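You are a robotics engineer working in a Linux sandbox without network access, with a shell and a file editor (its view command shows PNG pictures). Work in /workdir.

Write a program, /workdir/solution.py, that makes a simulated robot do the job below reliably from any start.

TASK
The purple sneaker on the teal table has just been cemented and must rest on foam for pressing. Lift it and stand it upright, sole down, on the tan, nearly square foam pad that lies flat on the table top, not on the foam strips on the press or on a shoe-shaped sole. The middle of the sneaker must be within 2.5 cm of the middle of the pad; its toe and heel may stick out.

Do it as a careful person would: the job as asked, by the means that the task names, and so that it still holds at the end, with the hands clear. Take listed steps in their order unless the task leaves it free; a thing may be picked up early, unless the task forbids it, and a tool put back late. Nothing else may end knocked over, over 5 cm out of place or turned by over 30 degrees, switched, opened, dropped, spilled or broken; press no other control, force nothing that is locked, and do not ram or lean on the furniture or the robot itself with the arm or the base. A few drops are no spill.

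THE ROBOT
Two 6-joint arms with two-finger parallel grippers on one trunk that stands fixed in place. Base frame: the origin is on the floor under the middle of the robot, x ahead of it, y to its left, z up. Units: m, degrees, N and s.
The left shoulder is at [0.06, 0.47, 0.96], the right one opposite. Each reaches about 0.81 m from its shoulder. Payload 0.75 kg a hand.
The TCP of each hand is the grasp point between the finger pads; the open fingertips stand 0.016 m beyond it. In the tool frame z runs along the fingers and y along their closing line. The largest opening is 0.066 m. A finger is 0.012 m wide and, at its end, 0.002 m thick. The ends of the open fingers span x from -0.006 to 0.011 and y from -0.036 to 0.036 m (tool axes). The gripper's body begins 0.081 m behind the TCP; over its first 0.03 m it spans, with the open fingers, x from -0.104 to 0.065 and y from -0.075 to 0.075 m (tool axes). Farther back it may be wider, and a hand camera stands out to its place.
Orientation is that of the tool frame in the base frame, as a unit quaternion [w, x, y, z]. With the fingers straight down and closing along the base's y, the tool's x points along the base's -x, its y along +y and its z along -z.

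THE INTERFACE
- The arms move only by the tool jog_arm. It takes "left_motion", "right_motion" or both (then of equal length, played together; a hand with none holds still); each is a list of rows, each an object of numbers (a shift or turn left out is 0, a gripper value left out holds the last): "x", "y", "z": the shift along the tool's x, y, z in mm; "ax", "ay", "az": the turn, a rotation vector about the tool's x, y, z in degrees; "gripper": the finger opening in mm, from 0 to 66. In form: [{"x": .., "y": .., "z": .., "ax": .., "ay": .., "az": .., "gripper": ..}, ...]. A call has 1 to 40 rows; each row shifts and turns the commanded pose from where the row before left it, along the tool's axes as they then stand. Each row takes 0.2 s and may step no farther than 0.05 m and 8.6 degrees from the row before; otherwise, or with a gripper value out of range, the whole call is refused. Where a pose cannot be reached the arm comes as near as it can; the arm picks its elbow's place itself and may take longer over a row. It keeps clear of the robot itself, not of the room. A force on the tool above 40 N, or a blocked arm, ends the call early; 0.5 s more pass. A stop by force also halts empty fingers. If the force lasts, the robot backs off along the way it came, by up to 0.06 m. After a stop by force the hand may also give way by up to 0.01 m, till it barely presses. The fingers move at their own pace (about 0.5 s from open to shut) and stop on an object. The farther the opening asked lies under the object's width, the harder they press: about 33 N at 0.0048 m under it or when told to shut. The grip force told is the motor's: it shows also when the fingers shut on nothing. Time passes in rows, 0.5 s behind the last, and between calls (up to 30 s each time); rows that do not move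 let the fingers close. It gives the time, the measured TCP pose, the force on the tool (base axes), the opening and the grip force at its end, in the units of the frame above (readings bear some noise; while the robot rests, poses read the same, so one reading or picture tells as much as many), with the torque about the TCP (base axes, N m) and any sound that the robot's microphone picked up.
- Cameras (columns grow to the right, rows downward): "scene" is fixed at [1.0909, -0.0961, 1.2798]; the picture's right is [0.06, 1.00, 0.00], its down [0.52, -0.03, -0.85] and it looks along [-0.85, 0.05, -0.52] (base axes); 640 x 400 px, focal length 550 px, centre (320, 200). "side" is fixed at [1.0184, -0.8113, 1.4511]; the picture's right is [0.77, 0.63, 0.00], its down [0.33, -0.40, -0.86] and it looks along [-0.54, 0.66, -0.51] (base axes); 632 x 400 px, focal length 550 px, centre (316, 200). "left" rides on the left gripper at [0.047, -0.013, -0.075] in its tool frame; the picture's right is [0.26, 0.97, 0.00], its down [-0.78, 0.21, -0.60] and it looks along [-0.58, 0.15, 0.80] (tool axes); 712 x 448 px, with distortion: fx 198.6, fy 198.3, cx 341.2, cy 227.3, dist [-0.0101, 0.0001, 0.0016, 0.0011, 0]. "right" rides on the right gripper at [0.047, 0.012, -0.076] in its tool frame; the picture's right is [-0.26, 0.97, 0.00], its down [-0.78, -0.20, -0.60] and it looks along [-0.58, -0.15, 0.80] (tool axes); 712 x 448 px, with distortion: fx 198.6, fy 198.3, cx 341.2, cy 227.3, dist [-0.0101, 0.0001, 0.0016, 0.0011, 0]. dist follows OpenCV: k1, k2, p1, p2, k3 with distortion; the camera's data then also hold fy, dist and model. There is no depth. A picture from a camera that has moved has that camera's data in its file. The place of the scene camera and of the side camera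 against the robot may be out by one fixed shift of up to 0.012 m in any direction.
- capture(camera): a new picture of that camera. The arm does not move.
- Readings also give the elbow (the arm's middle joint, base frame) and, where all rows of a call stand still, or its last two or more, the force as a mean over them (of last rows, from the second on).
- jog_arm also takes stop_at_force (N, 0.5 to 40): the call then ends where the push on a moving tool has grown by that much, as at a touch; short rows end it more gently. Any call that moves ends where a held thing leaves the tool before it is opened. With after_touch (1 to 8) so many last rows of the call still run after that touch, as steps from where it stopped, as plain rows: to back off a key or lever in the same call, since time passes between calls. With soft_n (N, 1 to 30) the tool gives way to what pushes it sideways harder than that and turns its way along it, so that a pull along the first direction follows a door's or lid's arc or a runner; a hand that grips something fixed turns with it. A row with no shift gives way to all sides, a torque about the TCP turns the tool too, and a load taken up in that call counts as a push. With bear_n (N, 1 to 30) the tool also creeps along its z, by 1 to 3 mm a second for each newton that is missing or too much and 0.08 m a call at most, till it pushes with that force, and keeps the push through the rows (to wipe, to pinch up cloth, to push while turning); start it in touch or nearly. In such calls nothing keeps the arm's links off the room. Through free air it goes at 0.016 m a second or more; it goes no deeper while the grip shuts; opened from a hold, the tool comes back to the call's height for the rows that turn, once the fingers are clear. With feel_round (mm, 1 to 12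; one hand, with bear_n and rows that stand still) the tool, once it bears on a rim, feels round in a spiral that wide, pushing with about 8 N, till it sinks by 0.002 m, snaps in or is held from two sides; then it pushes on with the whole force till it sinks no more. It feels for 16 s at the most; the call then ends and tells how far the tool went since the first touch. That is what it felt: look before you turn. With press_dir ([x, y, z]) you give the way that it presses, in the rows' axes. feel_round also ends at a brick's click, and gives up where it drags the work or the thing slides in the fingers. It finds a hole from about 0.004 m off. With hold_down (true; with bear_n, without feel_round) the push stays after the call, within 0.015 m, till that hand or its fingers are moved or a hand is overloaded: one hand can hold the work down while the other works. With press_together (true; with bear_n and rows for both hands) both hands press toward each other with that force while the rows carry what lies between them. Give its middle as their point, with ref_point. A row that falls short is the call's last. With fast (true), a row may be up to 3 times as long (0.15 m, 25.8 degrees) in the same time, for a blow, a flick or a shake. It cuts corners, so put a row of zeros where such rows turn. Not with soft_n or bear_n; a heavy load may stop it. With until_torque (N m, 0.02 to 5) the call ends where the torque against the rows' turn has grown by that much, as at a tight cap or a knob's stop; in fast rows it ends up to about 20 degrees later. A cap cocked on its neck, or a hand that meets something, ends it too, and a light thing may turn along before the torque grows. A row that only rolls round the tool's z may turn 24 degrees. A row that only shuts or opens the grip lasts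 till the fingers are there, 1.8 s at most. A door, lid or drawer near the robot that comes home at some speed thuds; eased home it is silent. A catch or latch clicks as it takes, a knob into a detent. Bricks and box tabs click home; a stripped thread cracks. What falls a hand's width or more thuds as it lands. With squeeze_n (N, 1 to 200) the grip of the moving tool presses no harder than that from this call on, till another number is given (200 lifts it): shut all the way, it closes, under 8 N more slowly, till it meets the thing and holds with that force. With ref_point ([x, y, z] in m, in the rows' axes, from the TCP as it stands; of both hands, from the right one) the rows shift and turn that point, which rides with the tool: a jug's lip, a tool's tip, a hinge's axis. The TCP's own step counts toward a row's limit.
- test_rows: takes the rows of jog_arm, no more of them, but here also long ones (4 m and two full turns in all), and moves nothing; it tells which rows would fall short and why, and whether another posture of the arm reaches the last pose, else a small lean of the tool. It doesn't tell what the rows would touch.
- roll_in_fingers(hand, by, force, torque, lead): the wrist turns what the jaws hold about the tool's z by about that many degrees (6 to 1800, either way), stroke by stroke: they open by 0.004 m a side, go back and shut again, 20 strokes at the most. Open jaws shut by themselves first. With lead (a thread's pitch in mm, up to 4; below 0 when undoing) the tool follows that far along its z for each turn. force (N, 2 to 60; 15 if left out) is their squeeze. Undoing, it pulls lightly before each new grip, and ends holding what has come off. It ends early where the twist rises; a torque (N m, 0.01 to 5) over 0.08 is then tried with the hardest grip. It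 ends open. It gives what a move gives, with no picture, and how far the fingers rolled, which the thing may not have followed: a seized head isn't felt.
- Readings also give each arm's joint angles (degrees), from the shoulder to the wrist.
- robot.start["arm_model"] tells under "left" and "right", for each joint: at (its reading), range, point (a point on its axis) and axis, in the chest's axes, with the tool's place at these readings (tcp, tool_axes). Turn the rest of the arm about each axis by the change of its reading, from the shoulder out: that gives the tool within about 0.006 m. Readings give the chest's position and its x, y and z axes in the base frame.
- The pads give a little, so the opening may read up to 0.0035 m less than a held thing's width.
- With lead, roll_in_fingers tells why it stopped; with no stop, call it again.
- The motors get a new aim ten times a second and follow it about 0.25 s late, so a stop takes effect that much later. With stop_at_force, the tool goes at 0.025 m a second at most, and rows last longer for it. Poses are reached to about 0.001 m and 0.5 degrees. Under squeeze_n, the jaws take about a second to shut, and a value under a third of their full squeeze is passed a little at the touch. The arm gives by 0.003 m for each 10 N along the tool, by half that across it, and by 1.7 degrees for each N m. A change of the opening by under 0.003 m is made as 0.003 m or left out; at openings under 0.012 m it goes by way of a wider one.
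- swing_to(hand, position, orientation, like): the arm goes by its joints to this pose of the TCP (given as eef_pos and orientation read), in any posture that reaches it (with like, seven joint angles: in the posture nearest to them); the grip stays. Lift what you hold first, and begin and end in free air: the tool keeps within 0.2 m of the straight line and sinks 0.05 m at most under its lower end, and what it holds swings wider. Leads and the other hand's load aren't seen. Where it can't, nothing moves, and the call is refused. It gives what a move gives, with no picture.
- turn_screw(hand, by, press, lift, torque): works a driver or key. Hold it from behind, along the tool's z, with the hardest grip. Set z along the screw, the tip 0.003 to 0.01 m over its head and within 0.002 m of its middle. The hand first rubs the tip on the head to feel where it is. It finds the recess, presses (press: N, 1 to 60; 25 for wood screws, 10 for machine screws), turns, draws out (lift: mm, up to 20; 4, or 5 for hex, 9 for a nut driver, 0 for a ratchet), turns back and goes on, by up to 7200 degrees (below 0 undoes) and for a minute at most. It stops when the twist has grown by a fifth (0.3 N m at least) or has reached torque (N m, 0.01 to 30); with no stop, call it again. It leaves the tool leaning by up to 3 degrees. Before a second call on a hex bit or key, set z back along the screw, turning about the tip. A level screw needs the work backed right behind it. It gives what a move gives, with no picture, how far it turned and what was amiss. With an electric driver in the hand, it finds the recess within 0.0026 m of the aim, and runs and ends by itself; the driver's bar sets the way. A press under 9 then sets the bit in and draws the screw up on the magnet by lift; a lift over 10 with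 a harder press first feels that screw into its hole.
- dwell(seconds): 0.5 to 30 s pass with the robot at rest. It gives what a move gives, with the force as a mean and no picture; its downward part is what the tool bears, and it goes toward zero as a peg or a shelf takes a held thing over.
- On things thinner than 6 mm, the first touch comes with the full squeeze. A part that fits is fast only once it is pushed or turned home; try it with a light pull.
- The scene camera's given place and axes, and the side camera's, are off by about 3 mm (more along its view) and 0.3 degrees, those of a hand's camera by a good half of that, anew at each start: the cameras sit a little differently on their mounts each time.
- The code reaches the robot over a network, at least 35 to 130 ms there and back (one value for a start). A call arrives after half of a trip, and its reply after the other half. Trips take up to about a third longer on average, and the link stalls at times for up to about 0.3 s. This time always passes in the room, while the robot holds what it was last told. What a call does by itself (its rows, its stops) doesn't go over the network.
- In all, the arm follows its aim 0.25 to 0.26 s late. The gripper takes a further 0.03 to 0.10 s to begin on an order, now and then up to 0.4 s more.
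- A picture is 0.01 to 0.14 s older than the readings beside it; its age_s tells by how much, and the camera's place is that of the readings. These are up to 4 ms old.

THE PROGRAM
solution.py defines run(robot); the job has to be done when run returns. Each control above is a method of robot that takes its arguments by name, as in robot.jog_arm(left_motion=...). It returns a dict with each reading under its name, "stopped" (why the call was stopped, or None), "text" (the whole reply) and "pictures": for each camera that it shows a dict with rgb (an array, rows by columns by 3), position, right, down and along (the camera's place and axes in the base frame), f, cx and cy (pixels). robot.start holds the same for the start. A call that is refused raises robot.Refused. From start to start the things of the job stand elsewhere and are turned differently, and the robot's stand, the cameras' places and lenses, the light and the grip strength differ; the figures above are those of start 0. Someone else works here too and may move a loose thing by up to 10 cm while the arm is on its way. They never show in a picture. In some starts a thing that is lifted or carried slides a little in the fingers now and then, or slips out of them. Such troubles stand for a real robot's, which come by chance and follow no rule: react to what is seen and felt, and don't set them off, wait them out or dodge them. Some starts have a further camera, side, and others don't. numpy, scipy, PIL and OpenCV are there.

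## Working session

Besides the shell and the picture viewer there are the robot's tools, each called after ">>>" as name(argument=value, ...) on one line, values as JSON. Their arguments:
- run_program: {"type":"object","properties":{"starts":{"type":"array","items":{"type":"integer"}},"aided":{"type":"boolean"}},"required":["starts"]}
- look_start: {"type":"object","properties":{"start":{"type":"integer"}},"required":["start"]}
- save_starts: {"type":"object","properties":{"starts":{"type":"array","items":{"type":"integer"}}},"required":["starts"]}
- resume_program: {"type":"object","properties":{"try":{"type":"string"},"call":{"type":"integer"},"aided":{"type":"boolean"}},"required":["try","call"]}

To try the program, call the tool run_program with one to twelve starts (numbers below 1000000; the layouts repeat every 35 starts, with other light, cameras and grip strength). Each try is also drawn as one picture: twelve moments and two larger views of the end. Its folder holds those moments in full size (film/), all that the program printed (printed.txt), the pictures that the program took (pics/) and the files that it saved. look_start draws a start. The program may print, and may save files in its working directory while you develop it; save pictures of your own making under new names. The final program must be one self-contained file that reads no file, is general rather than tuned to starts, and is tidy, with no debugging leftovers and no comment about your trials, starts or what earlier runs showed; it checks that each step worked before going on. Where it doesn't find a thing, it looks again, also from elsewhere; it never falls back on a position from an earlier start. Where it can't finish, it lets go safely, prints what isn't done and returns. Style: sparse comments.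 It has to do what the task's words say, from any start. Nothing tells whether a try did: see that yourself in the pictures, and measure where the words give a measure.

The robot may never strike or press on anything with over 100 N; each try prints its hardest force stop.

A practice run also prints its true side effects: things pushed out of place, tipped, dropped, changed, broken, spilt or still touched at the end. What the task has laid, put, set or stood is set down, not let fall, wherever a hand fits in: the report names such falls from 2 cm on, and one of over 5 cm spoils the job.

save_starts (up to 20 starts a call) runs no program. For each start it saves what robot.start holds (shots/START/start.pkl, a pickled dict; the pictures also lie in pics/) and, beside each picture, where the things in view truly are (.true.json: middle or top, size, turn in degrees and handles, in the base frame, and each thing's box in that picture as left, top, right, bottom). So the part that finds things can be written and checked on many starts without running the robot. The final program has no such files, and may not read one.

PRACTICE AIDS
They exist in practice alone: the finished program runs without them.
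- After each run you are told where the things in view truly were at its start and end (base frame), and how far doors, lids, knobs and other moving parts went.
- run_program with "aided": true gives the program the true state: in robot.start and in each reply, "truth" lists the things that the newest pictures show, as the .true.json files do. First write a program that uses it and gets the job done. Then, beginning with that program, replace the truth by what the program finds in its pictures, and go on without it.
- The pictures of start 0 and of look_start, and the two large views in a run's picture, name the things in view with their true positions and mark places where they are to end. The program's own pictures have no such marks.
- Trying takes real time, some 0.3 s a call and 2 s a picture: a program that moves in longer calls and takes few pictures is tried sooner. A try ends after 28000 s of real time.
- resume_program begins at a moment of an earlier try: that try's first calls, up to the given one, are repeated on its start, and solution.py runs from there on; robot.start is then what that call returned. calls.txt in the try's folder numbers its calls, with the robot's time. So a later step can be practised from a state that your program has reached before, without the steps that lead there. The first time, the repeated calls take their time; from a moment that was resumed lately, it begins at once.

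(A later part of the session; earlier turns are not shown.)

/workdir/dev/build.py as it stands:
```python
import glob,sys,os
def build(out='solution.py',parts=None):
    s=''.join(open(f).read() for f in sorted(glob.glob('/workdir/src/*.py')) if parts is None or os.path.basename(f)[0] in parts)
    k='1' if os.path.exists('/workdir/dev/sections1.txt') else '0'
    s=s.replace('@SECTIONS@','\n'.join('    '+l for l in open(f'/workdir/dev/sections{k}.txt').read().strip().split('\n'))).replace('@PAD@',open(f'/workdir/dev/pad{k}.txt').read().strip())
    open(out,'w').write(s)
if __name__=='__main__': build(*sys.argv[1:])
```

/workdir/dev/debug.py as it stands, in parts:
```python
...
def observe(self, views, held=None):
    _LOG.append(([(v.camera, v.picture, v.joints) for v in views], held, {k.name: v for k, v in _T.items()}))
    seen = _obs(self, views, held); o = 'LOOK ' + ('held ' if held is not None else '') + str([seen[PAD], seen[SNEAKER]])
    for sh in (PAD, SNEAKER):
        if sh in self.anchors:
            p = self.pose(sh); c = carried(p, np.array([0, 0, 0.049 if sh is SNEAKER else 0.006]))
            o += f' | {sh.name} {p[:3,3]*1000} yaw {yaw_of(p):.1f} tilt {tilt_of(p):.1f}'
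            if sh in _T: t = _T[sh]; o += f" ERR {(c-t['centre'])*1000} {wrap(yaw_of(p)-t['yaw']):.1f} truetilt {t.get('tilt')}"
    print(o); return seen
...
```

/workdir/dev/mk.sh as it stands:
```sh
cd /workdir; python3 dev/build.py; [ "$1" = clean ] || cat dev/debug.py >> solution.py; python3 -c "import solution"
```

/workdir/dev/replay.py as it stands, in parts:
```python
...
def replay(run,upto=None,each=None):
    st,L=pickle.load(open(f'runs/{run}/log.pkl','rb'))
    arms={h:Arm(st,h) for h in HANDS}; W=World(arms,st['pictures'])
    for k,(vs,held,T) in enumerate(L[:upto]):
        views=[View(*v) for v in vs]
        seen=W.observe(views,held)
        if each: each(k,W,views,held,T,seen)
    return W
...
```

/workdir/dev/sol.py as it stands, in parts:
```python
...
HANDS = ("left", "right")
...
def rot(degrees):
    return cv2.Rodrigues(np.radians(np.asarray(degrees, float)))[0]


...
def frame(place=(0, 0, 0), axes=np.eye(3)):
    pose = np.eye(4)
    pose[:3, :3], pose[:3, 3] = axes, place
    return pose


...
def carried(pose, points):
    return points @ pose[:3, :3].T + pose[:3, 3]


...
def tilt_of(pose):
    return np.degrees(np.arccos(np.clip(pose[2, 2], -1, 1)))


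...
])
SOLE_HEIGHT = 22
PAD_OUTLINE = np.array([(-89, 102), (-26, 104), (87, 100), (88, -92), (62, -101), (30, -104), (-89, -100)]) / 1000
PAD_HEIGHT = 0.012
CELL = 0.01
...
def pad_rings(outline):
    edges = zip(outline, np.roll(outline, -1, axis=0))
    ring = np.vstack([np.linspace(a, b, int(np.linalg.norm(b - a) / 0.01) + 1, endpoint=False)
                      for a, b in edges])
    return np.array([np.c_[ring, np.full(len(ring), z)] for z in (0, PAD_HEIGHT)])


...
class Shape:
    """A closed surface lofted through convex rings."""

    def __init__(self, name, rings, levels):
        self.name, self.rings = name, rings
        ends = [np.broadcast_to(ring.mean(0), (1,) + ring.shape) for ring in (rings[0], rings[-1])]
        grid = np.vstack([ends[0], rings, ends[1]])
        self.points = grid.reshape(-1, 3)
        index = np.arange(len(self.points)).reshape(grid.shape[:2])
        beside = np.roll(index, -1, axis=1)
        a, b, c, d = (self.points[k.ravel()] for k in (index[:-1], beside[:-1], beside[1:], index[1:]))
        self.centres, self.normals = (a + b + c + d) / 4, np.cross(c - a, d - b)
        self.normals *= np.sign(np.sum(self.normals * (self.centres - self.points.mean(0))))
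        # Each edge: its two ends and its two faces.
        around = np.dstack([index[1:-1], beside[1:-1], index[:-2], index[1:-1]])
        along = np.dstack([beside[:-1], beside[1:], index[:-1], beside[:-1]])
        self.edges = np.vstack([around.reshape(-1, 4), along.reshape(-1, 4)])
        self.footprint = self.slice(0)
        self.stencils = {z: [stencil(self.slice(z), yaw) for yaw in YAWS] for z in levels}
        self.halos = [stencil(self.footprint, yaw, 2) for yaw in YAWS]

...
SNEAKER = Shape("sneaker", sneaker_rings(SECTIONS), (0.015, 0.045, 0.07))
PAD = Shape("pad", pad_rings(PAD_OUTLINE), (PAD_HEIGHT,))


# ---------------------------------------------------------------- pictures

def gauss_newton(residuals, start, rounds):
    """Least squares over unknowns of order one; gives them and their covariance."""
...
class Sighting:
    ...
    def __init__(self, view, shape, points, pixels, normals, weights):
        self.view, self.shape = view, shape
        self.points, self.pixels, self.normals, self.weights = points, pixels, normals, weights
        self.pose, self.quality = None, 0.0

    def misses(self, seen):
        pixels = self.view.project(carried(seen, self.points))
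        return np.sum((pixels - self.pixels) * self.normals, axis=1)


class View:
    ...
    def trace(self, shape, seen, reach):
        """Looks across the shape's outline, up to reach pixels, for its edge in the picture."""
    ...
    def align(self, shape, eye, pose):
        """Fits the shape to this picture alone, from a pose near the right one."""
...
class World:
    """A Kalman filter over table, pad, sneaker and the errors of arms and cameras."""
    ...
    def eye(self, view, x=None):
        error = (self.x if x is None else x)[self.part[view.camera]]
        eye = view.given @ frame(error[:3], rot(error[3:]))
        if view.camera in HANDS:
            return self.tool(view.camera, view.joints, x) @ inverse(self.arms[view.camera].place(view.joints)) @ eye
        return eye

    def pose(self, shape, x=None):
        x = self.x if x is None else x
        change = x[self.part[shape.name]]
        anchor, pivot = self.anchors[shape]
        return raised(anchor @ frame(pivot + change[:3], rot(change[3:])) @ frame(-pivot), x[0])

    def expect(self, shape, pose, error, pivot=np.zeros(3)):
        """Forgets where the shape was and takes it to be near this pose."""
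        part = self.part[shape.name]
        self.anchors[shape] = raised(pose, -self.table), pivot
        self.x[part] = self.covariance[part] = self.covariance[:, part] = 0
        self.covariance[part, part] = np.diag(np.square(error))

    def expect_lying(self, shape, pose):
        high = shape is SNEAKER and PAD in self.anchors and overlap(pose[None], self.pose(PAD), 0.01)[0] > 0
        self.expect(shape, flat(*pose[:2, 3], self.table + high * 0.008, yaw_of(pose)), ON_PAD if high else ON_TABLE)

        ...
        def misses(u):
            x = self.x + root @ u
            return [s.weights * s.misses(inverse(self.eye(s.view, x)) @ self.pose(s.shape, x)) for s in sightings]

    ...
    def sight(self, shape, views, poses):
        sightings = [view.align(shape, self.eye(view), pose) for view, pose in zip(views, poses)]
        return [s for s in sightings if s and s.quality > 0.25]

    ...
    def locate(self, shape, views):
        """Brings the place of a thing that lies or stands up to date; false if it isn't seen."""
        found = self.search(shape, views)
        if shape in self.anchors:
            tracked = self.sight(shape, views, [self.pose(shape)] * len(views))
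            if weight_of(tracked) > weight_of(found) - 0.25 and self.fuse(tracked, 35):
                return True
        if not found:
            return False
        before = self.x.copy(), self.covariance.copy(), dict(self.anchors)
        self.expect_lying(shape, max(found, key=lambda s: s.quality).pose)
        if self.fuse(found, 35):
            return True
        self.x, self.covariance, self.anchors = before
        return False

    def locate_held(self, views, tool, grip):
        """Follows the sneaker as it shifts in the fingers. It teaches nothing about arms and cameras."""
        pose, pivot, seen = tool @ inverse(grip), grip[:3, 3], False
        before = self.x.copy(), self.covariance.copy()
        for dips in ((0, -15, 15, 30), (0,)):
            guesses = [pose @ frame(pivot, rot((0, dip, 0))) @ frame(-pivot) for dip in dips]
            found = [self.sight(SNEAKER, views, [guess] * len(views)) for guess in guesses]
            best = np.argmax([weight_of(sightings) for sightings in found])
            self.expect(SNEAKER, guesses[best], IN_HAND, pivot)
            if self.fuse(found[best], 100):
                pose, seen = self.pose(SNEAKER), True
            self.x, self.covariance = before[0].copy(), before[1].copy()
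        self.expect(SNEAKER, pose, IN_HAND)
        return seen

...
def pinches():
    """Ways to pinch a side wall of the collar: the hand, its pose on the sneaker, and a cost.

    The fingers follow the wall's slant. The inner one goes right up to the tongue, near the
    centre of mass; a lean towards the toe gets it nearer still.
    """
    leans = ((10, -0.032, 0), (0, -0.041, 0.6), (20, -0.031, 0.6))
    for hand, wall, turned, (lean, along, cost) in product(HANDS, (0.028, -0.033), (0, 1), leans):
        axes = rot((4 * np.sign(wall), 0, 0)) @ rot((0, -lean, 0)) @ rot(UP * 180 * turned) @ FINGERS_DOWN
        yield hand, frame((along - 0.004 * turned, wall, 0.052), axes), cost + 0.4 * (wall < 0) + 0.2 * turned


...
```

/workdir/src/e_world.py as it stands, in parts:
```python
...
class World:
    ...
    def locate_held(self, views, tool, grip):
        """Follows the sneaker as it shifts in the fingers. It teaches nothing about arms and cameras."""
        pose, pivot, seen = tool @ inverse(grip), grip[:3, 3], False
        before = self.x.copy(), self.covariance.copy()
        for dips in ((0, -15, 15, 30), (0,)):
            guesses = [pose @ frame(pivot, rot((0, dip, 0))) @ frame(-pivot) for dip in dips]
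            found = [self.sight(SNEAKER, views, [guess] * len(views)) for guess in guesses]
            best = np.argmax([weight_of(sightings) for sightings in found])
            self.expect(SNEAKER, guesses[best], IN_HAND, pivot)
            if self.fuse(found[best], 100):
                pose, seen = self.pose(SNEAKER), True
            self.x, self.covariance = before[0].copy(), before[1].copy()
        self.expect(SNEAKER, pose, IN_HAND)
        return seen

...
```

View /workdir/dev/t.png

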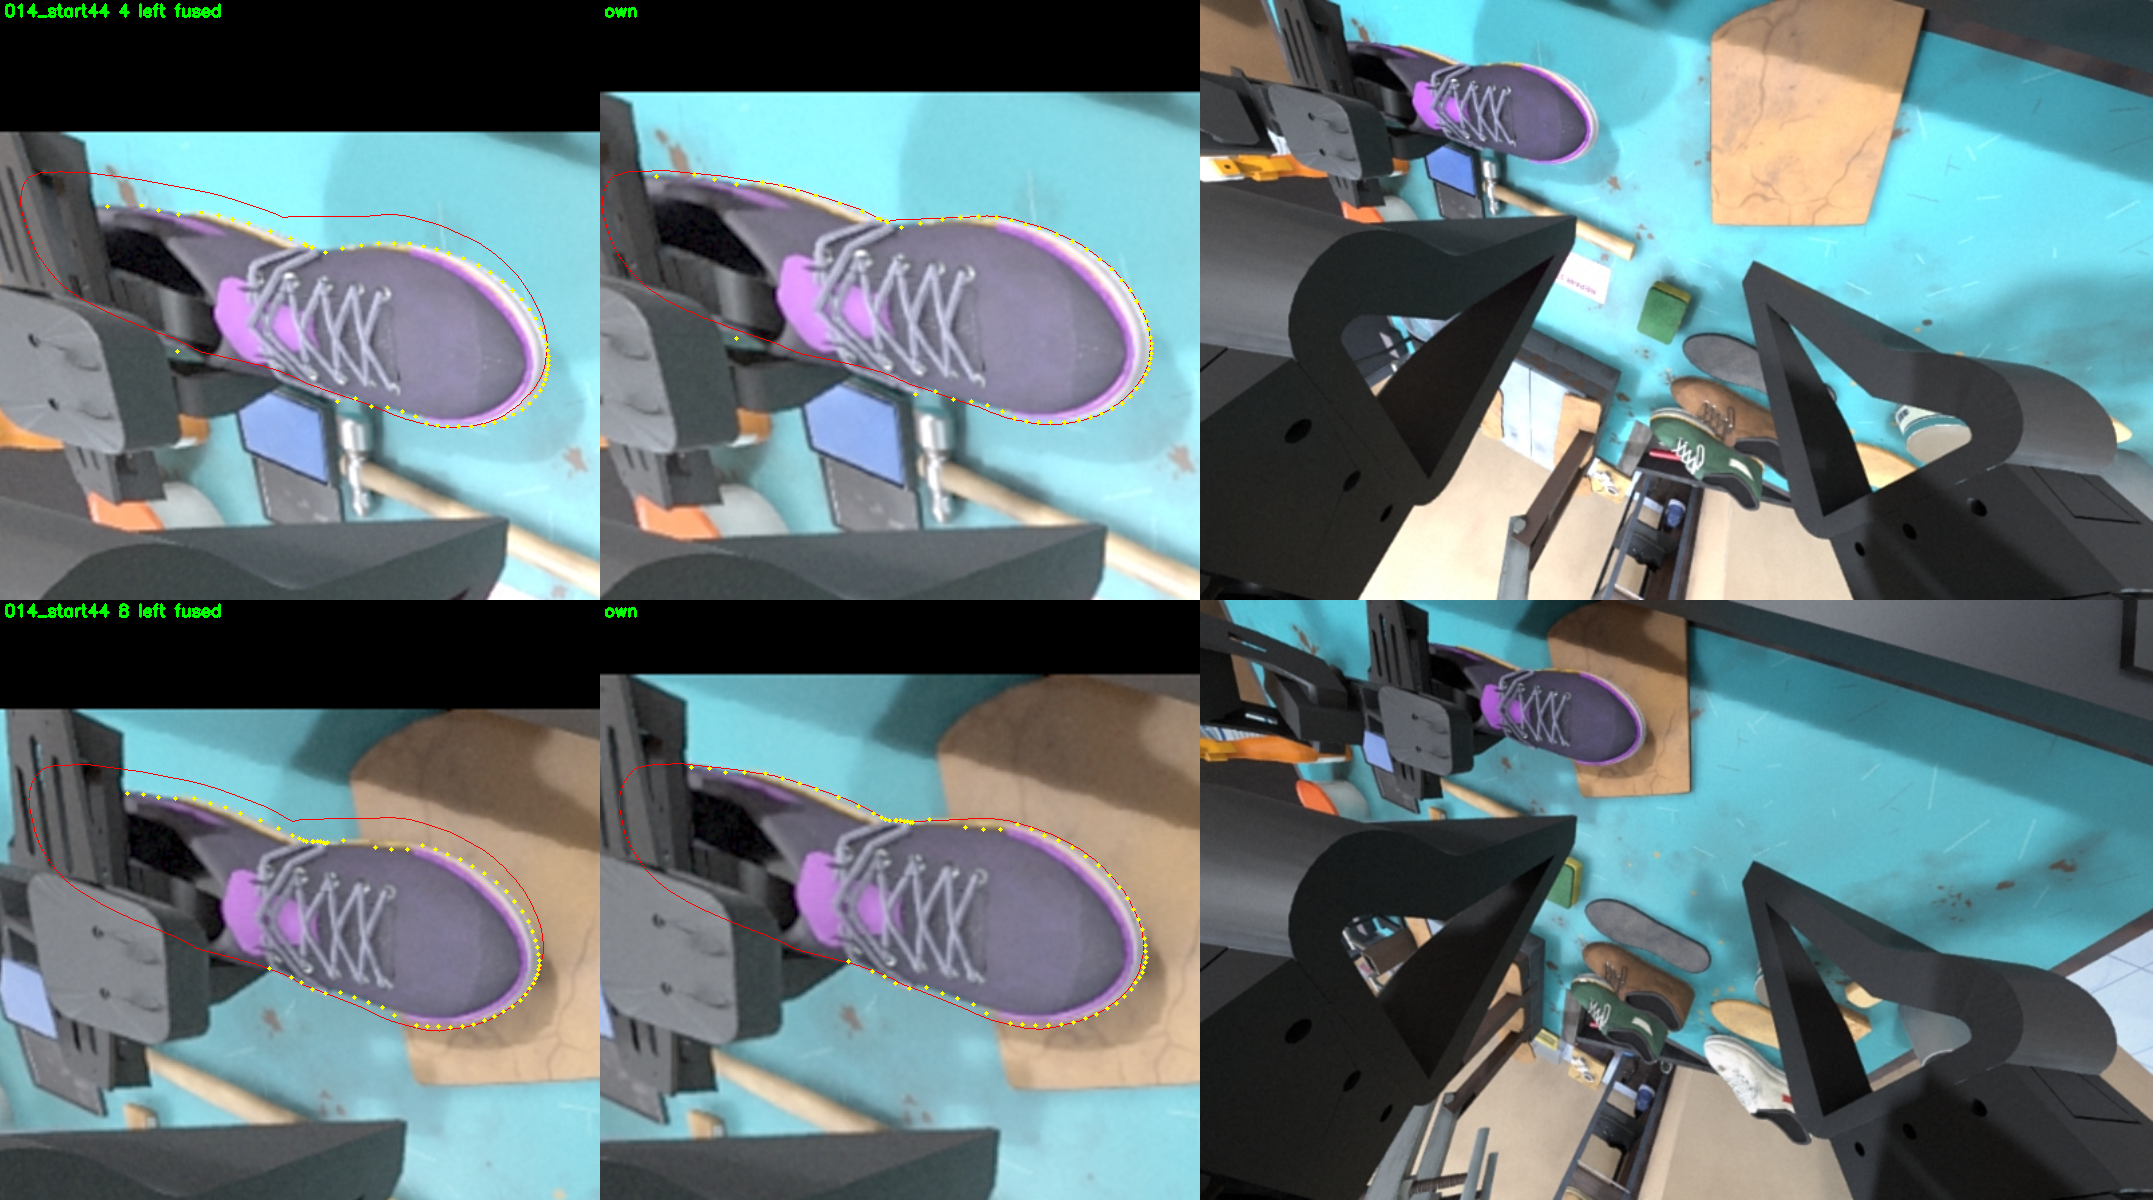

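```bash
cd /workdir && export OMP_NUM_THREADS=1 OPENBLAS_NUM_THREADS=1 && cat > dev/t_scale.py <<'EOF'
import sys; sys.path.insert(0,'dev')
from replay import *
def each(k,W,views,held,T,seen):
    if SNEAKER not in W.anchors: return
    pose=W.pose(SNEAKER)
    x=np.zeros(9)
    def P(x): return pose@frame(x[:3]*0.02,rot(x[3:6]*8))@np.diag(np.r_[1+0.2*x[6:],1])
    ss=[s for s in (v.align(SNEAKER,W.eye(v),pose) for v in views) if s]
    if len(ss)<2: return
    for it in range(4):
        x,C=gauss_newton(lambda x:np.concatenate([x]+[s.weights*s.misses(inverse(W.eye(s.view))@P(x)) for s in ss]),x,3)
        ss=[s.view.trace(SNEAKER,inverse(W.eye(s.view))@P(x),4) for s in ss]
    c=[(s.view.camera,round(float(np.sum((s.weights*s.misses(inverse(W.eye(s.view))@P(x)))**2)),1),round(float(s.quality),2)) for s in ss]
    print(k,'held' if held else 'free','scale',np.round(100*(1+0.2*x[6:])),'+-',20*np.sqrt(np.diag(C))[6:],'shift',x[:3]*20,'turn',x[3:6]*8,c, held and held[1][:3,3]*1000)
for run in sys.argv[1:]:
    print(run); replay(run,None,each)
EOF
(python3 dev/t_scale.py 014_start44 014_start51 > /tmp/a.txt &  python3 dev/t_scale.py 014_start35 014_start42 > /tmp/b.txt; wait); cat /tmp/a.txt /tmp/b.txt
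```

```text
014_start44
0 free scale [100.  99. 101.] +- [0.4 0.7 1.8] shift [ 0.2  0.3 -0.5] turn [ 0.3 -0.3 -0.1] [('scene', 3.4, 1.0), ('right', 4.7, 1.0), ('left', 8.6, 0.96), ('side', 7.2, 0.94)] None
1 free scale [100.  98. 101.] +- [0.7 1.  2. ] shift [ 0.4  0.  -0.2] turn [ 0.2 -0.2  0. ] [('scene', 4.3, 1.0), ('left', 6.1, 0.87), ('side', 6.9, 0.91)] None
2 free scale [100.  98. 101.] +- [0.8 1.  2.2] shift [ 0.2  0.1 -0.3] turn [ 0.2 -0.1 -0. ] [('scene', 4.4, 0.91), ('left', 6.0, 0.74), ('side', 7.1, 0.88)] None
3 held scale [101.  85. 101.] +- [0.9 1.  2.6] shift [14.9 -8.8 24.7] turn [ 1.7 -5.6 -2.5] [('scene', 4.5, 0.74), ('left', 5.6, 0.67), ('side', 4.8, 0.77)] [-31.  -32.8  52. ]
4 held scale [100.  87. 104.] +- [0.7 1.1 3.9] shift [ 8.4 -3.   4.4] turn [ 5.8 -1.4  0.2] [('scene', 3.7, 0.65), ('left', 5.4, 0.64), ('side', 5.3, 0.68)] [-35.  -33.   70.7]
5 held scale [100.  87. 106.] +- [0.6 1.2 3.4] shift [ 4.4 -1.3  0.5] turn [ 6.5 -1.3 -0.1] [('scene', 4.6, 0.7), ('left', 7.5, 0.65), ('side', 8.8, 0.64)] [-38.  -33.   48.9]
6 held scale [100.  87. 113.] +- [0.6 1.1 2.6] shift [ 3.9 -2.5 -0.2] turn [ 3.9 -0.8  0. ] [('scene', 4.5, 0.63), ('left', 8.1, 0.62), ('side', 10.9, 0.53)] [-43.5 -33.   44.1]
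7 held scale [ 99.  87. 106.] +- [0.6 1.3 8.6] shift [ 2.8 -5.   2.5] turn [ 2.3 -3.1 -1.8] [('scene', 4.9, 0.62), ('left', 9.2, 0.64), ('side', 10.4, 0.56)] [-43.1 -33.   45.7]
8 held scale [ 99.  86. 116.] +- [0.6 1.2 2.7] shift [ 3.  -1.8 -1.7] turn [ 3.1 -1.1 -0.2] [('scene', 3.9, 0.6), ('left', 9.2, 0.66), ('side', 13.2, 0.52)] [-46.2 -33.   49.1]
9 held scale [100.  86. 122.] +- [0.5 1.1 3.8] shift [ 2.8  1.4 -1.3] turn [ 5.8 -0.6 -0.6] [('scene', 3.8, 0.56), ('left', 8.5, 0.55), ('side', 12.0, 0.48)] [-43.1 -33.   44.8]
10 held scale [ 99.  86. 119.] +- [0.6 1.2 7. ] shift [ 2.5 -2.1 -1.2] turn [ 1.6 -0.8 -0.5] [('scene', 4.2, 0.55), ('left', 10.7, 0.48), ('side', 11.5, 0.49)] [-43.7 -33.   46.6]
11 held scale [ 99.  86. 117.] +- [0.5 1.1 2.5] shift [ 2.6 -2.8 -0.8] turn [1.7 0.4 1.1] [('scene', 4.8, 0.66), ('left', 11.7, 0.53), ('side', 9.4, 0.59)] [-42.7 -33.   49.8]
12 free scale [100.  99. 104.] +- [0.4 1.1 2. ] shift [ 0.3  0.  -1.7] turn [-0.1 -0.1  0. ] [('scene', 4.0, 0.65), ('right', 6.0, 0.7), ('left', 8.6, 0.65), ('side', 8.4, 0.58)] None
014_start51
0 free scale [100. 100. 100.] +- [0.4 0.9 2.6] shift [-0.1 -0.3  0.1] turn [-0.7  0.1  0.1] [('scene', 3.4, 0.55), ('right', 2.9, 0.74), ('left', 5.8, 1.0), ('side', 4.0, 0.8)] None
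1 free scale [100. 100. 100.] +- [0.5 0.9 2.6] shift [-0.3  0.   0.1] turn [ 0.2  0.1 -0.1] [('scene', 3.4, 0.54), ('right', 3.4, 0.76), ('left', 3.6, 0.63), ('side', 3.5, 0.82)] None
2 free scale [101. 100.  99.] +- [0.5 0.8 1.9] shift [-0.1  0.1  0.3] turn [ 0.1  0.2 -0.1] [('scene', 3.5, 0.85), ('right', 3.8, 0.71), ('left', 5.4, 0.74), ('side', 2.1, 0.7)] None
3 free scale [101. 100. 100.] +- [0.4 0.8 1.9] shift [0.2 0.1 0.1] turn [ 0.1  0.1 -0.1] [('scene', 3.9, 0.86), ('right', 6.7, 0.91), ('left', 6.1, 0.87), ('side', 2.8, 0.77)] None
4 free scale [101. 100.  99.] +- [0.4 0.8 1.7] shift [0.2 0.  0.2] turn [ 0.   0.2 -0. ] [('scene', 3.6, 0.84), ('right', 5.4, 0.89), ('left', 5.3, 0.76), ('side', 2.7, 0.73)] None
5 held scale [101.  88. 100.] +- [0.5 1.1 2.9] shift [3.1 6.1 1.1] turn [ 0.5 -0.5  1. ] [('scene', 3.4, 0.82), ('left', 3.1, 0.6), ('side', 2.1, 0.62)] [-33.2  31.5  50.5]
6 held scale [100.  87. 100.] +- [0.5 1.2 5. ] shift [ 4.1  8.9 -1.2] turn [ 9.2 -1.9 -0.3] [('scene', 2.9, 0.65), ('left', 8.7, 0.55), ('side', 6.2, 0.7)] [-33.   28.   49.7]
7 held scale [100.  88.  97.] +- [0.5 1.2 5.3] shift [ 3.3  8.9 -0.4] turn [ 9.2 -1.9 -0.2] [('scene', 3.7, 0.67), ('left', 6.8, 0.61), ('side', 4.9, 0.73)] [-33.6  28.   49.4]
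8 held scale [100.  88.  98.] +- [0.5 1.1 5. ] shift [ 2.8  8.  -1.8] turn [ 7.7 -1.7 -0. ] [('scene', 4.1, 0.68), ('left', 5.8, 0.57), ('side', 4.6, 0.71)] [-34.1  28.   49.5]
9 held scale [100.  87. 101.] +- [0.5 1.2 4.9] shift [ 2.1  8.7 -3. ] turn [ 8.7 -0.5  0.5] [('scene', 4.1, 0.68), ('left', 4.2, 0.51), ('side', 7.5, 0.56)] [-34.   28.   47.8]
10 held scale [100.  88. 101.] +- [0.5 1.3 5.3] shift [ 1.9  8.1 -1.9] turn [ 8.7 -1.3  0.2] [('scene', 3.3, 0.7), ('left', 4.2, 0.51), ('side', 3.1, 0.55)] [-34.5  28.   48.1]
11 held scale [101.  87. 102.] +- [0.5 1.3 4.3] shift [ 1.7  9.1 -1.3] turn [10.1 -0.9  0.1] [('scene', 5.9, 0.71), ('left', 5.7, 0.45), ('side', 3.1, 0.42)] [-34.9  28.   48.7]
12 held scale [100.  88.  98.] +- [0.5 1.5 4.5] shift [ 1.5  7.8 -1.3] turn [ 8.9 -1.3 -0.1] [('scene', 4.1, 0.74), ('left', 3.9, 0.44), ('side', 3.2, 0.29)] [-36.   28.   51.1]
13 held scale [100.  88. 100.] +- [0.5 1.4 3.3] shift [ 1.9  7.7 -0.7] turn [ 8.6 -1.1 -0. ] [('scene', 6.2, 0.81), ('left', 6.1, 0.43), ('side', 2.3, 0.38)] [-35.1  28.   49.7]
14 free scale [100.  99. 103.] +- [0.4 0.8 1.7] shift [ 0.3  0.6 -1.2] turn [ 1.  -0.1 -0.1] [('scene', 6.2, 0.9), ('right', 12.7, 0.73), ('left', 10.8, 0.76), ('side', 7.5, 0.88)] None
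014_start35
0 free scale [100. 100.  98.] +- [0.6 2.8 4.5] shift [-0.3 -0.2  0.9] turn [-0.   0.   0.2] [('scene', 2.4, 0.51), ('right', 3.5, 0.64), ('left', 0.9, 0.21), ('side', 2.3, 0.58)] None
1 free scale [101. 102. 108.] +- [ 0.7  4.4 14.8] shift [0.9 1.4 0.3] turn [ 1.1 -0.8 -0. ] [('scene', 2.6, 0.54), ('left', 4.3, 0.41), ('side', 3.8, 0.56)] None
2 free scale [100.  98.  83.] +- [ 0.7  3.9 14.9] shift [ 0.7 -0.6  1.2] turn [ 1.6 -0.6 -0.1] [('scene', 2.1, 0.53), ('left', 2.5, 0.42), ('side', 1.9, 0.54)] None
3 held scale [100.  91.  82.] +- [ 0.9  4.9 15.6] shift [ 0.6  1.6 -0.4] turn [-0.9 -0.7 -0.8] [('scene', 1.5, 0.49), ('left', 2.1, 0.38), ('side', 2.1, 0.5)] [-35.6  27.8  53.1]
4 held scale [101.  95.  96.] +- [ 1.5  7.2 17.7] shift [ 0.5  2.9 -0.6] turn [-1.5  0.5 -0.2] [('scene', 1.2, 0.41), ('left', 1.5, 0.26), ('side', 2.3, 0.5)] [-42.2  28.   47. ]
5 held scale [100.  86.  89.] +- [ 0.9  2.8 14.8] shift [0.8 0.7 1.4] turn [ 1.9 -1.3 -0.5] [('scene', 2.5, 0.43), ('left', 2.0, 0.45), ('side', 3.4, 0.54)] [-44.7  28.   51.1]
6 held scale [99. 88. 96.] +- [ 0.9  2.2 11.6] shift [ 3.2  3.6 -0.2] turn [ 1.3 -1.3  0.7] [('scene', 2.0, 0.48), ('left', 3.8, 0.46), ('side', 2.8, 0.52)] [-43.5  28.   48.8]
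7 held scale [100.  89.  98.] +- [1.2 1.7 8.1] shift [3.7 3.6 0.5] turn [ 0.7 -0.7  1.2] [('scene', 2.7, 0.59), ('left', 3.1, 0.47), ('side', 2.7, 0.54)] [-41.9  28.   48.4]
8 held scale [ 99.  89. 104.] +- [1.2 1.2 4.4] shift [3.8 5.  3.2] turn [3.7 1.5 1.9] [('scene', 9.4, 0.54), ('left', 4.0, 0.48), ('side', 10.8, 0.45)] [-40.2  28.   48.6]
9 held scale [ 99.  86. 107.] +- [1.3 1.1 3.8] shift [6.1 4.3 6.9] turn [0.4 0.6 2.1] [('scene', 5.4, 0.51), ('left', 8.0, 0.43), ('side', 4.3, 0.63)] [-38.6  28.   52.4]
10 held scale [ 99.  86. 104.] +- [1.4 1.2 3.5] shift [ 5.   7.4 -4.6] turn [ 3.5 -0.7  0.7] [('scene', 4.1, 0.55), ('left', 6.3, 0.41), ('side', 2.9, 0.65)] [-38.2  28.   58.9]
11 held scale [ 98.  89. 101.] +- [1.  1.2 3.3] shift [ 6.3  4.7 -0.2] turn [-3.8 -1.1  2.1] [('scene', 5.4, 0.57), ('left', 7.3, 0.5), ('side', 4.2, 0.65)] [-36.8  28.   47.5]
12 free scale [100.  99. 104.] +- [0.6 1.  1.8] shift [ 0.4 -0.6 -1.6] turn [-1.2  0.   0.4] [('scene', 6.0, 0.61), ('right', 11.1, 0.6), ('left', 9.2, 0.68), ('side', 10.5, 0.84)] None
014_start42
0 free scale [100. 100. 100.] +- [0.5 1.  2.2] shift [ 0.1 -0.1  0. ] turn [-0.2 -0.1  0.1] [('scene', 3.0, 0.49), ('right', 2.7, 0.78), ('left', 6.2, 0.92), ('side', 2.7, 0.54)] None
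1 free scale [100.  99. 101.] +- [0.7 2.1 3.3] shift [ 0.1 -0.5 -0.4] turn [-0.4  0.   0.2] [('scene', 3.6, 0.49), ('right', 2.0, 0.58), ('left', 3.3, 0.77), ('side', 2.6, 0.51)] None
2 free scale [100. 100. 104.] +- [0.7 2.8 3.9] shift [ 0.2 -0.2 -0.5] turn [-0.6 -0.2 -0.1] [('scene', 1.7, 0.45), ('left', 2.7, 0.71), ('side', 2.4, 0.53)] None
3 held scale [99. 91. 96.] +- [ 0.8  2.1 10.4] shift [ 0.  -8.8  0.4] turn [-0.8  0.3  0.5] [('scene', 1.6, 0.46), ('left', 6.8, 0.49), ('side', 2.1, 0.55)] [-29.7 -36.9  53.3]
4 held scale [100.  88.  93.] +- [0.9 1.1 6.9] shift [ 4.8 -1.3  1.9] turn [ 4.6 -0.2  0.1] [('scene', 4.5, 0.41), ('left', 6.5, 0.71), ('side', 4.3, 0.52)] [-31.3 -33.   53.4]
5 held scale [100.  88. 110.] +- [0.8 1.1 3.3] shift [ 3.1 -2.9 -0.8] turn [4.6 0.3 0.4] [('scene', 5.7, 0.54), ('left', 6.7, 0.62), ('side', 11.1, 0.6)] [-30.1 -33.   51.3]
6 held scale [100.  88. 107.] +- [0.8 1.1 2.9] shift [ 2.5 -2.8 -1. ] turn [ 5.6 -0.1  0.2] [('scene', 7.8, 0.54), ('left', 6.9, 0.65), ('side', 11.3, 0.66)] [-34.6 -33.   50.8]
7 held scale [ 99.  89. 107.] +- [0.7 1.1 3.1] shift [ 2.8 -4.4 -1.8] turn [ 2.3 -0.2  0. ] [('scene', 6.7, 0.54), ('left', 5.9, 0.64), ('side', 12.2, 0.6)] [-36.1 -33.   49.9]
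8 held scale [100.  89. 103.] +- [0.7 1.1 2.8] shift [ 2.9 -5.2 -0.3] turn [ 0.2 -0.7  0.1] [('scene', 3.6, 0.63), ('left', 7.5, 0.56), ('side', 14.2, 0.45)] [-36.8 -33.   50.9]
9 held scale [ 99.  89. 101.] +- [0.9 1.2 2.4] shift [ 3.7 -4.4 -1.8] turn [ 1.3 -0.3  0.3] [('scene', 8.0, 0.59), ('left', 13.0, 0.5), ('side', 12.5, 0.59)] [-37.8 -33.   53.5]
10 held scale [ 99.  90. 104.] +- [0.8 1.1 2.3] shift [ 3.5 -5.8 -2.3] turn [ 0.  -0.8  0.2] [('scene', 4.6, 0.65), ('left', 10.3, 0.51), ('side', 12.3, 0.61)] [-39.8 -33.   54.1]
11 held scale [ 99.  90. 102.] +- [0.8 1.1 2.4] shift [ 2.5 -6.8 -0.4] turn [-0.8 -1.   0.6] [('scene', 4.5, 0.63), ('left', 9.9, 0.63), ('side', 9.1, 0.71)] [-40.1 -33.   57. ]
12 free scale [100. 100. 100.] +- [0.5 0.8 1.4] shift [ 0.1  0.  -0.1] turn [ 0.1  0.1 -0. ] [('scene', 5.7, 0.81), ('right', 8.2, 0.84), ('left', 10.6, 0.92), ('side', 5.0, 0.76)] None
```

```bash
cd /workdir && export OMP_NUM_THREADS=1 OPENBLAS_NUM_THREADS=1 && cp -r src src_bak1 && python3 - <<'EOF'
import re
p='src/b_shapes.py'; s=open(p).read()
s=s.replace('''SOLE_HEIGHT = 22
''','''SOLE_HEIGHT = 22
COLLAR_WALLS = (0.028, -0.033)
''')
s=s.replace('''    def __init__(self, name, rings, levels):''','''    def __init__(self, name, rings, levels=()):''')
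s=s.replace('''PAD = Shape("pad", pad_rings(PAD_OUTLINE), (PAD_HEIGHT,))
''','''PAD = Shape("pad", pad_rings(PAD_OUTLINE), (PAD_HEIGHT,))
# The sneaker is soft: while a wall is pinched, it narrows towards that wall.
PINCHED = {wall > 0: Shape("sneaker", SNEAKER.rings * [1, 0.88, 1] + [0, 0.12 * wall, 0]) for wall in COLLAR_WALLS}
''')
open(p,'w').write(s)
p='src/e_world.py'; s=open(p).read()
s=s.replace('anchor, pivot = self.anchors[shape]','anchor, pivot = self.anchors[shape.name]')
s=s.replace('self.anchors[shape] = raised','self.anchors[shape.name] = raised')
s=s.replace('PAD in self.anchors','"pad" in self.anchors').replace('if shape in self.anchors','if shape.name in self.anchors')
s=s.replace('found = [self.sight(SNEAKER, views, [guess] * len(views)) for guess in guesses]','found = [self.sight(PINCHED[pivot[1] > 0], views, [guess] * len(views)) for guess in guesses]')
open(p,'w').write(s)
p='src/f_plan.py'; s=open(p).read()
s=s.replace('product(HANDS, (0.028, -0.033), (0, 1), leans)','product(HANDS, COLLAR_WALLS, (0, 1), leans)')
open(p,'w').write(s)
p='dev/debug.py'; s=open(p).read()
s=s.replace('if sh in self.anchors','if sh.name in self.anchors')
open(p,'w').write(s)
EOF
cat > dev/t_pinched.py <<'EOF'
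import sys; sys.path.insert(0,'dev')
import os
from replay import *
import sol
c=float(sys.argv[1])
for wall in COLLAR_WALLS: sol.PINCHED[wall>0]=Shape("sneaker", SNEAKER.rings*[1,.88,1]+[0,c*0.12*wall,0])
rows=[]
_f=World.fuse
def fuse(self,s,t):
    self.report=(0,[]); r=_f(self,s,t); self.last=(r,len(s),self.report); return r
World.fuse=fuse
def each(k,W,views,held,T,seen):
    if not held: 
        if 'sneaker' in T:
            p=W.pose(SNEAKER); each.base=carried(p,np.array([0,0,.049]))-T['sneaker']['centre']
        return
    p=W.pose(SNEAKER); t=T['sneaker']; e=p[:3,:3].T@(carried(p,np.array([0,0,.049]))-t['centre']-each.base)*1000
    g=inverse(p)@held[0]
    sg=np.sign(held[1][1,3])
    rows.append([e[0],e[1]*sg,e[2],tilt_of(p)-t['tilt'],1000*(g[1,3]-held[1][1,3])*sg,W.last[2][0],max(W.last[2][1] or [0]),seen[SNEAKER],W.last[1]-len(W.last[2][1]),sg])
for run in sys.argv[2:]:
    n=len(rows); replay(run,None,each); r=np.array(rows[n:],float); print(run,len(r),'mean',r.mean(0),'max',abs(r).max(0))
r=np.array(rows,float); print('ALL mean',r.mean(0),'sd',r.std(0))
EOF
R="014_start44 014_start51 014_start35 014_start42 014_start38 014_start37"
(python3 dev/t_pinched.py 1 $R > /tmp/a.txt & sleep 2; python3 dev/t_pinched.py 0 $R > /tmp/b.txt; wait); echo "ex ey ez dtilt dy u cost seen dropped side"; cat /tmp/a.txt /tmp/b.txt
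```

```text
ex ey ez dtilt dy u cost seen dropped side
014_start44 9 mean [ 2.   3.1  3.7 -1.2 -0.3  3.5 11.3  1.   0.  -1. ] max [ 4.1  6.   7.6  2.9  1.   6.8 14.6  1.   0.   1. ]
014_start51 9 mean [ 0.8 -0.1  1.5  0.3 -0.   1.1  5.4  1.   0.   1. ] max [2.  2.5 2.6 0.8 1.1 3.1 7.9 1.  0.  1. ]
014_start35 9 mean [-0.  -2.3  0.2  0.2 -0.4  0.9  5.7  1.   0.   1. ] max [ 0.9  4.2  2.2  1.9  1.3  2.1 10.2  1.   0.   1. ]
014_start42 9 mean [ 3.2 -4.4  1.4 -0.3 -1.2  4.  13.2  1.   0.  -1. ] max [ 5.2  6.9  3.3  1.3  2.1  9.4 21.   1.   0.   1. ]
014_start38 22 mean [ 0.8  1.7  0.6 -0.5  1.4  1.3  8.5  1.   0.  -0.2] max [ 5.   4.   4.   2.9  5.   4.4 25.3  1.   0.   1. ]
014_start37 18 mean [ 0.5  0.4 -0.2 -0.  -0.2  1.8  9.4  1.   0.   1. ] max [ 1.9  3.8  2.6  0.8  1.5  5.6 23.5  1.   0.   1. ]
ALL mean [ 1.1  0.2  0.9 -0.3  0.1  1.9  8.9  1.   0.   0.2] sd [1.5 2.8 1.9 0.8 1.3 1.7 4.7 0.  0.  1. ]
014_start44 9 mean [ 2.2  4.1  4.4 -1.  -1.4  5.9 13.   1.   0.  -1. ] max [ 4.1  7.1  8.1  1.6  2.  13.3 24.9  1.   0.   1. ]
014_start51 9 mean [ 0.8  0.9  1.5  0.2 -1.   1.4  5.4  1.   0.   1. ] max [2.  2.3 2.6 0.8 2.1 3.7 7.5 1.  0.  1. ]
014_start35 9 mean [-0.1 -1.4  0.5  0.2 -1.3  1.5  5.6  1.   0.   1. ] max [ 1.1  3.3  2.5  2.   2.1  3.2 10.3  1.   0.   1. ]
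014_start42 9 mean [ 3.1 -3.3  1.4 -0.3 -2.3  5.5 13.4  1.   0.  -1. ] max [ 5.1  5.8  3.2  1.3  3.  11.7 22.1  1.   0.   1. ]
014_start38 22 mean [ 0.9  3.8  0.1 -0.6 -0.2  1.4  8.4  1.   0.  -0.2] max [ 5.1  6.9  4.7  3.6  3.8  3.7 23.7  1.   0.   1. ]
014_start37 18 mean [ 0.2  1.9  0.3  0.2 -2.3  2.6  9.8  1.   0.   1. ] max [ 2.   5.4  2.7  1.2  4.7  7.9 28.3  1.   0.   1. ]
ALL mean [ 1.   1.6  1.  -0.2 -1.3  2.7  9.2  1.   0.   0.2] sd [1.6 3.1 2.2 0.9 1.5 2.6 5.3 0.  0.  1. ]
```

```bash
cd /workdir && export OMP_NUM_THREADS=1 OPENBLAS_NUM_THREADS=1 && python3 - <<'EOF'
p='src/e_world.py'; s=open(p).read()
s=s.replace('self.fuse(found[best], 100)','self.fuse(found[best], 70)')
open(p,'w').write(s)
EOF
bash dev/mk.sh && awk 'length>120{print FILENAME": "FNR": "length}' src/*.py; python3 - <<'EOF'
import json,glob
for k in range(35):
    fs=glob.glob(f'/workdir/shots/{k}/pics/*.json')
    print(k, sorted({f.split('/')[-1].split('_')[1].split('.')[0] for f in fs}), end=' | ')
EOF
```

```text
src/e_world.py: 102: 121
0 ['left', 'right', 'scene', 'side'] | 1 ['left', 'right', 'scene', 'side'] | 2 ['left', 'right', 'scene', 'side'] | 3 ['left', 'right', 'scene', 'side'] | 4 ['left', 'right', 'scene', 'side'] | 5 ['left', 'right', 'scene', 'side'] | 6 ['left', 'right', 'scene', 'side'] | 7 ['left', 'right', 'scene', 'side'] | 8 ['left', 'right', 'scene', 'side'] | 9 ['left', 'right', 'scene', 'side'] | 10 ['left', 'right', 'scene', 'side'] | 11 ['left', 'right', 'scene', 'side'] | 12 ['left', 'right', 'scene', 'side'] | 13 ['left', 'right', 'scene', 'side'] | 14 ['left', 'right', 'scene', 'side'] | 15 ['left', 'right', 'scene', 'side'] | 16 ['left', 'right', 'scene', 'side'] | 17 ['left', 'right', 'scene', 'side'] | 18 ['left', 'right', 'scene', 'side'] | 19 ['left',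 'right', 'scene', 'side'] | 20 ['left', 'right', 'scene', 'side'] | 21 ['left', 'right', 'scene', 'side'] | 22 ['left', 'right', 'scene', 'side'] | 23 ['left', 'right', 'scene', 'side'] | 24 ['left', 'right', 'scene', 'side'] | 25 ['left', 'right', 'scene', 'side'] | 26 ['left', 'right', 'scene', 'side'] | 27 ['left', 'right', 'scene', 'side'] | 28 ['left', 'right', 'scene', 'side'] | 29 ['left', 'right', 'scene', 'side'] | 30 ['left', 'right', 'scene', 'side'] | 31 ['left', 'right', 'scene', 'side'] | 32 ['left', 'right', 'scene', 'side'] | 33 ['left', 'right', 'scene', 'side'] | 34 ['left', 'right', 'scene', 'side'] | 
```

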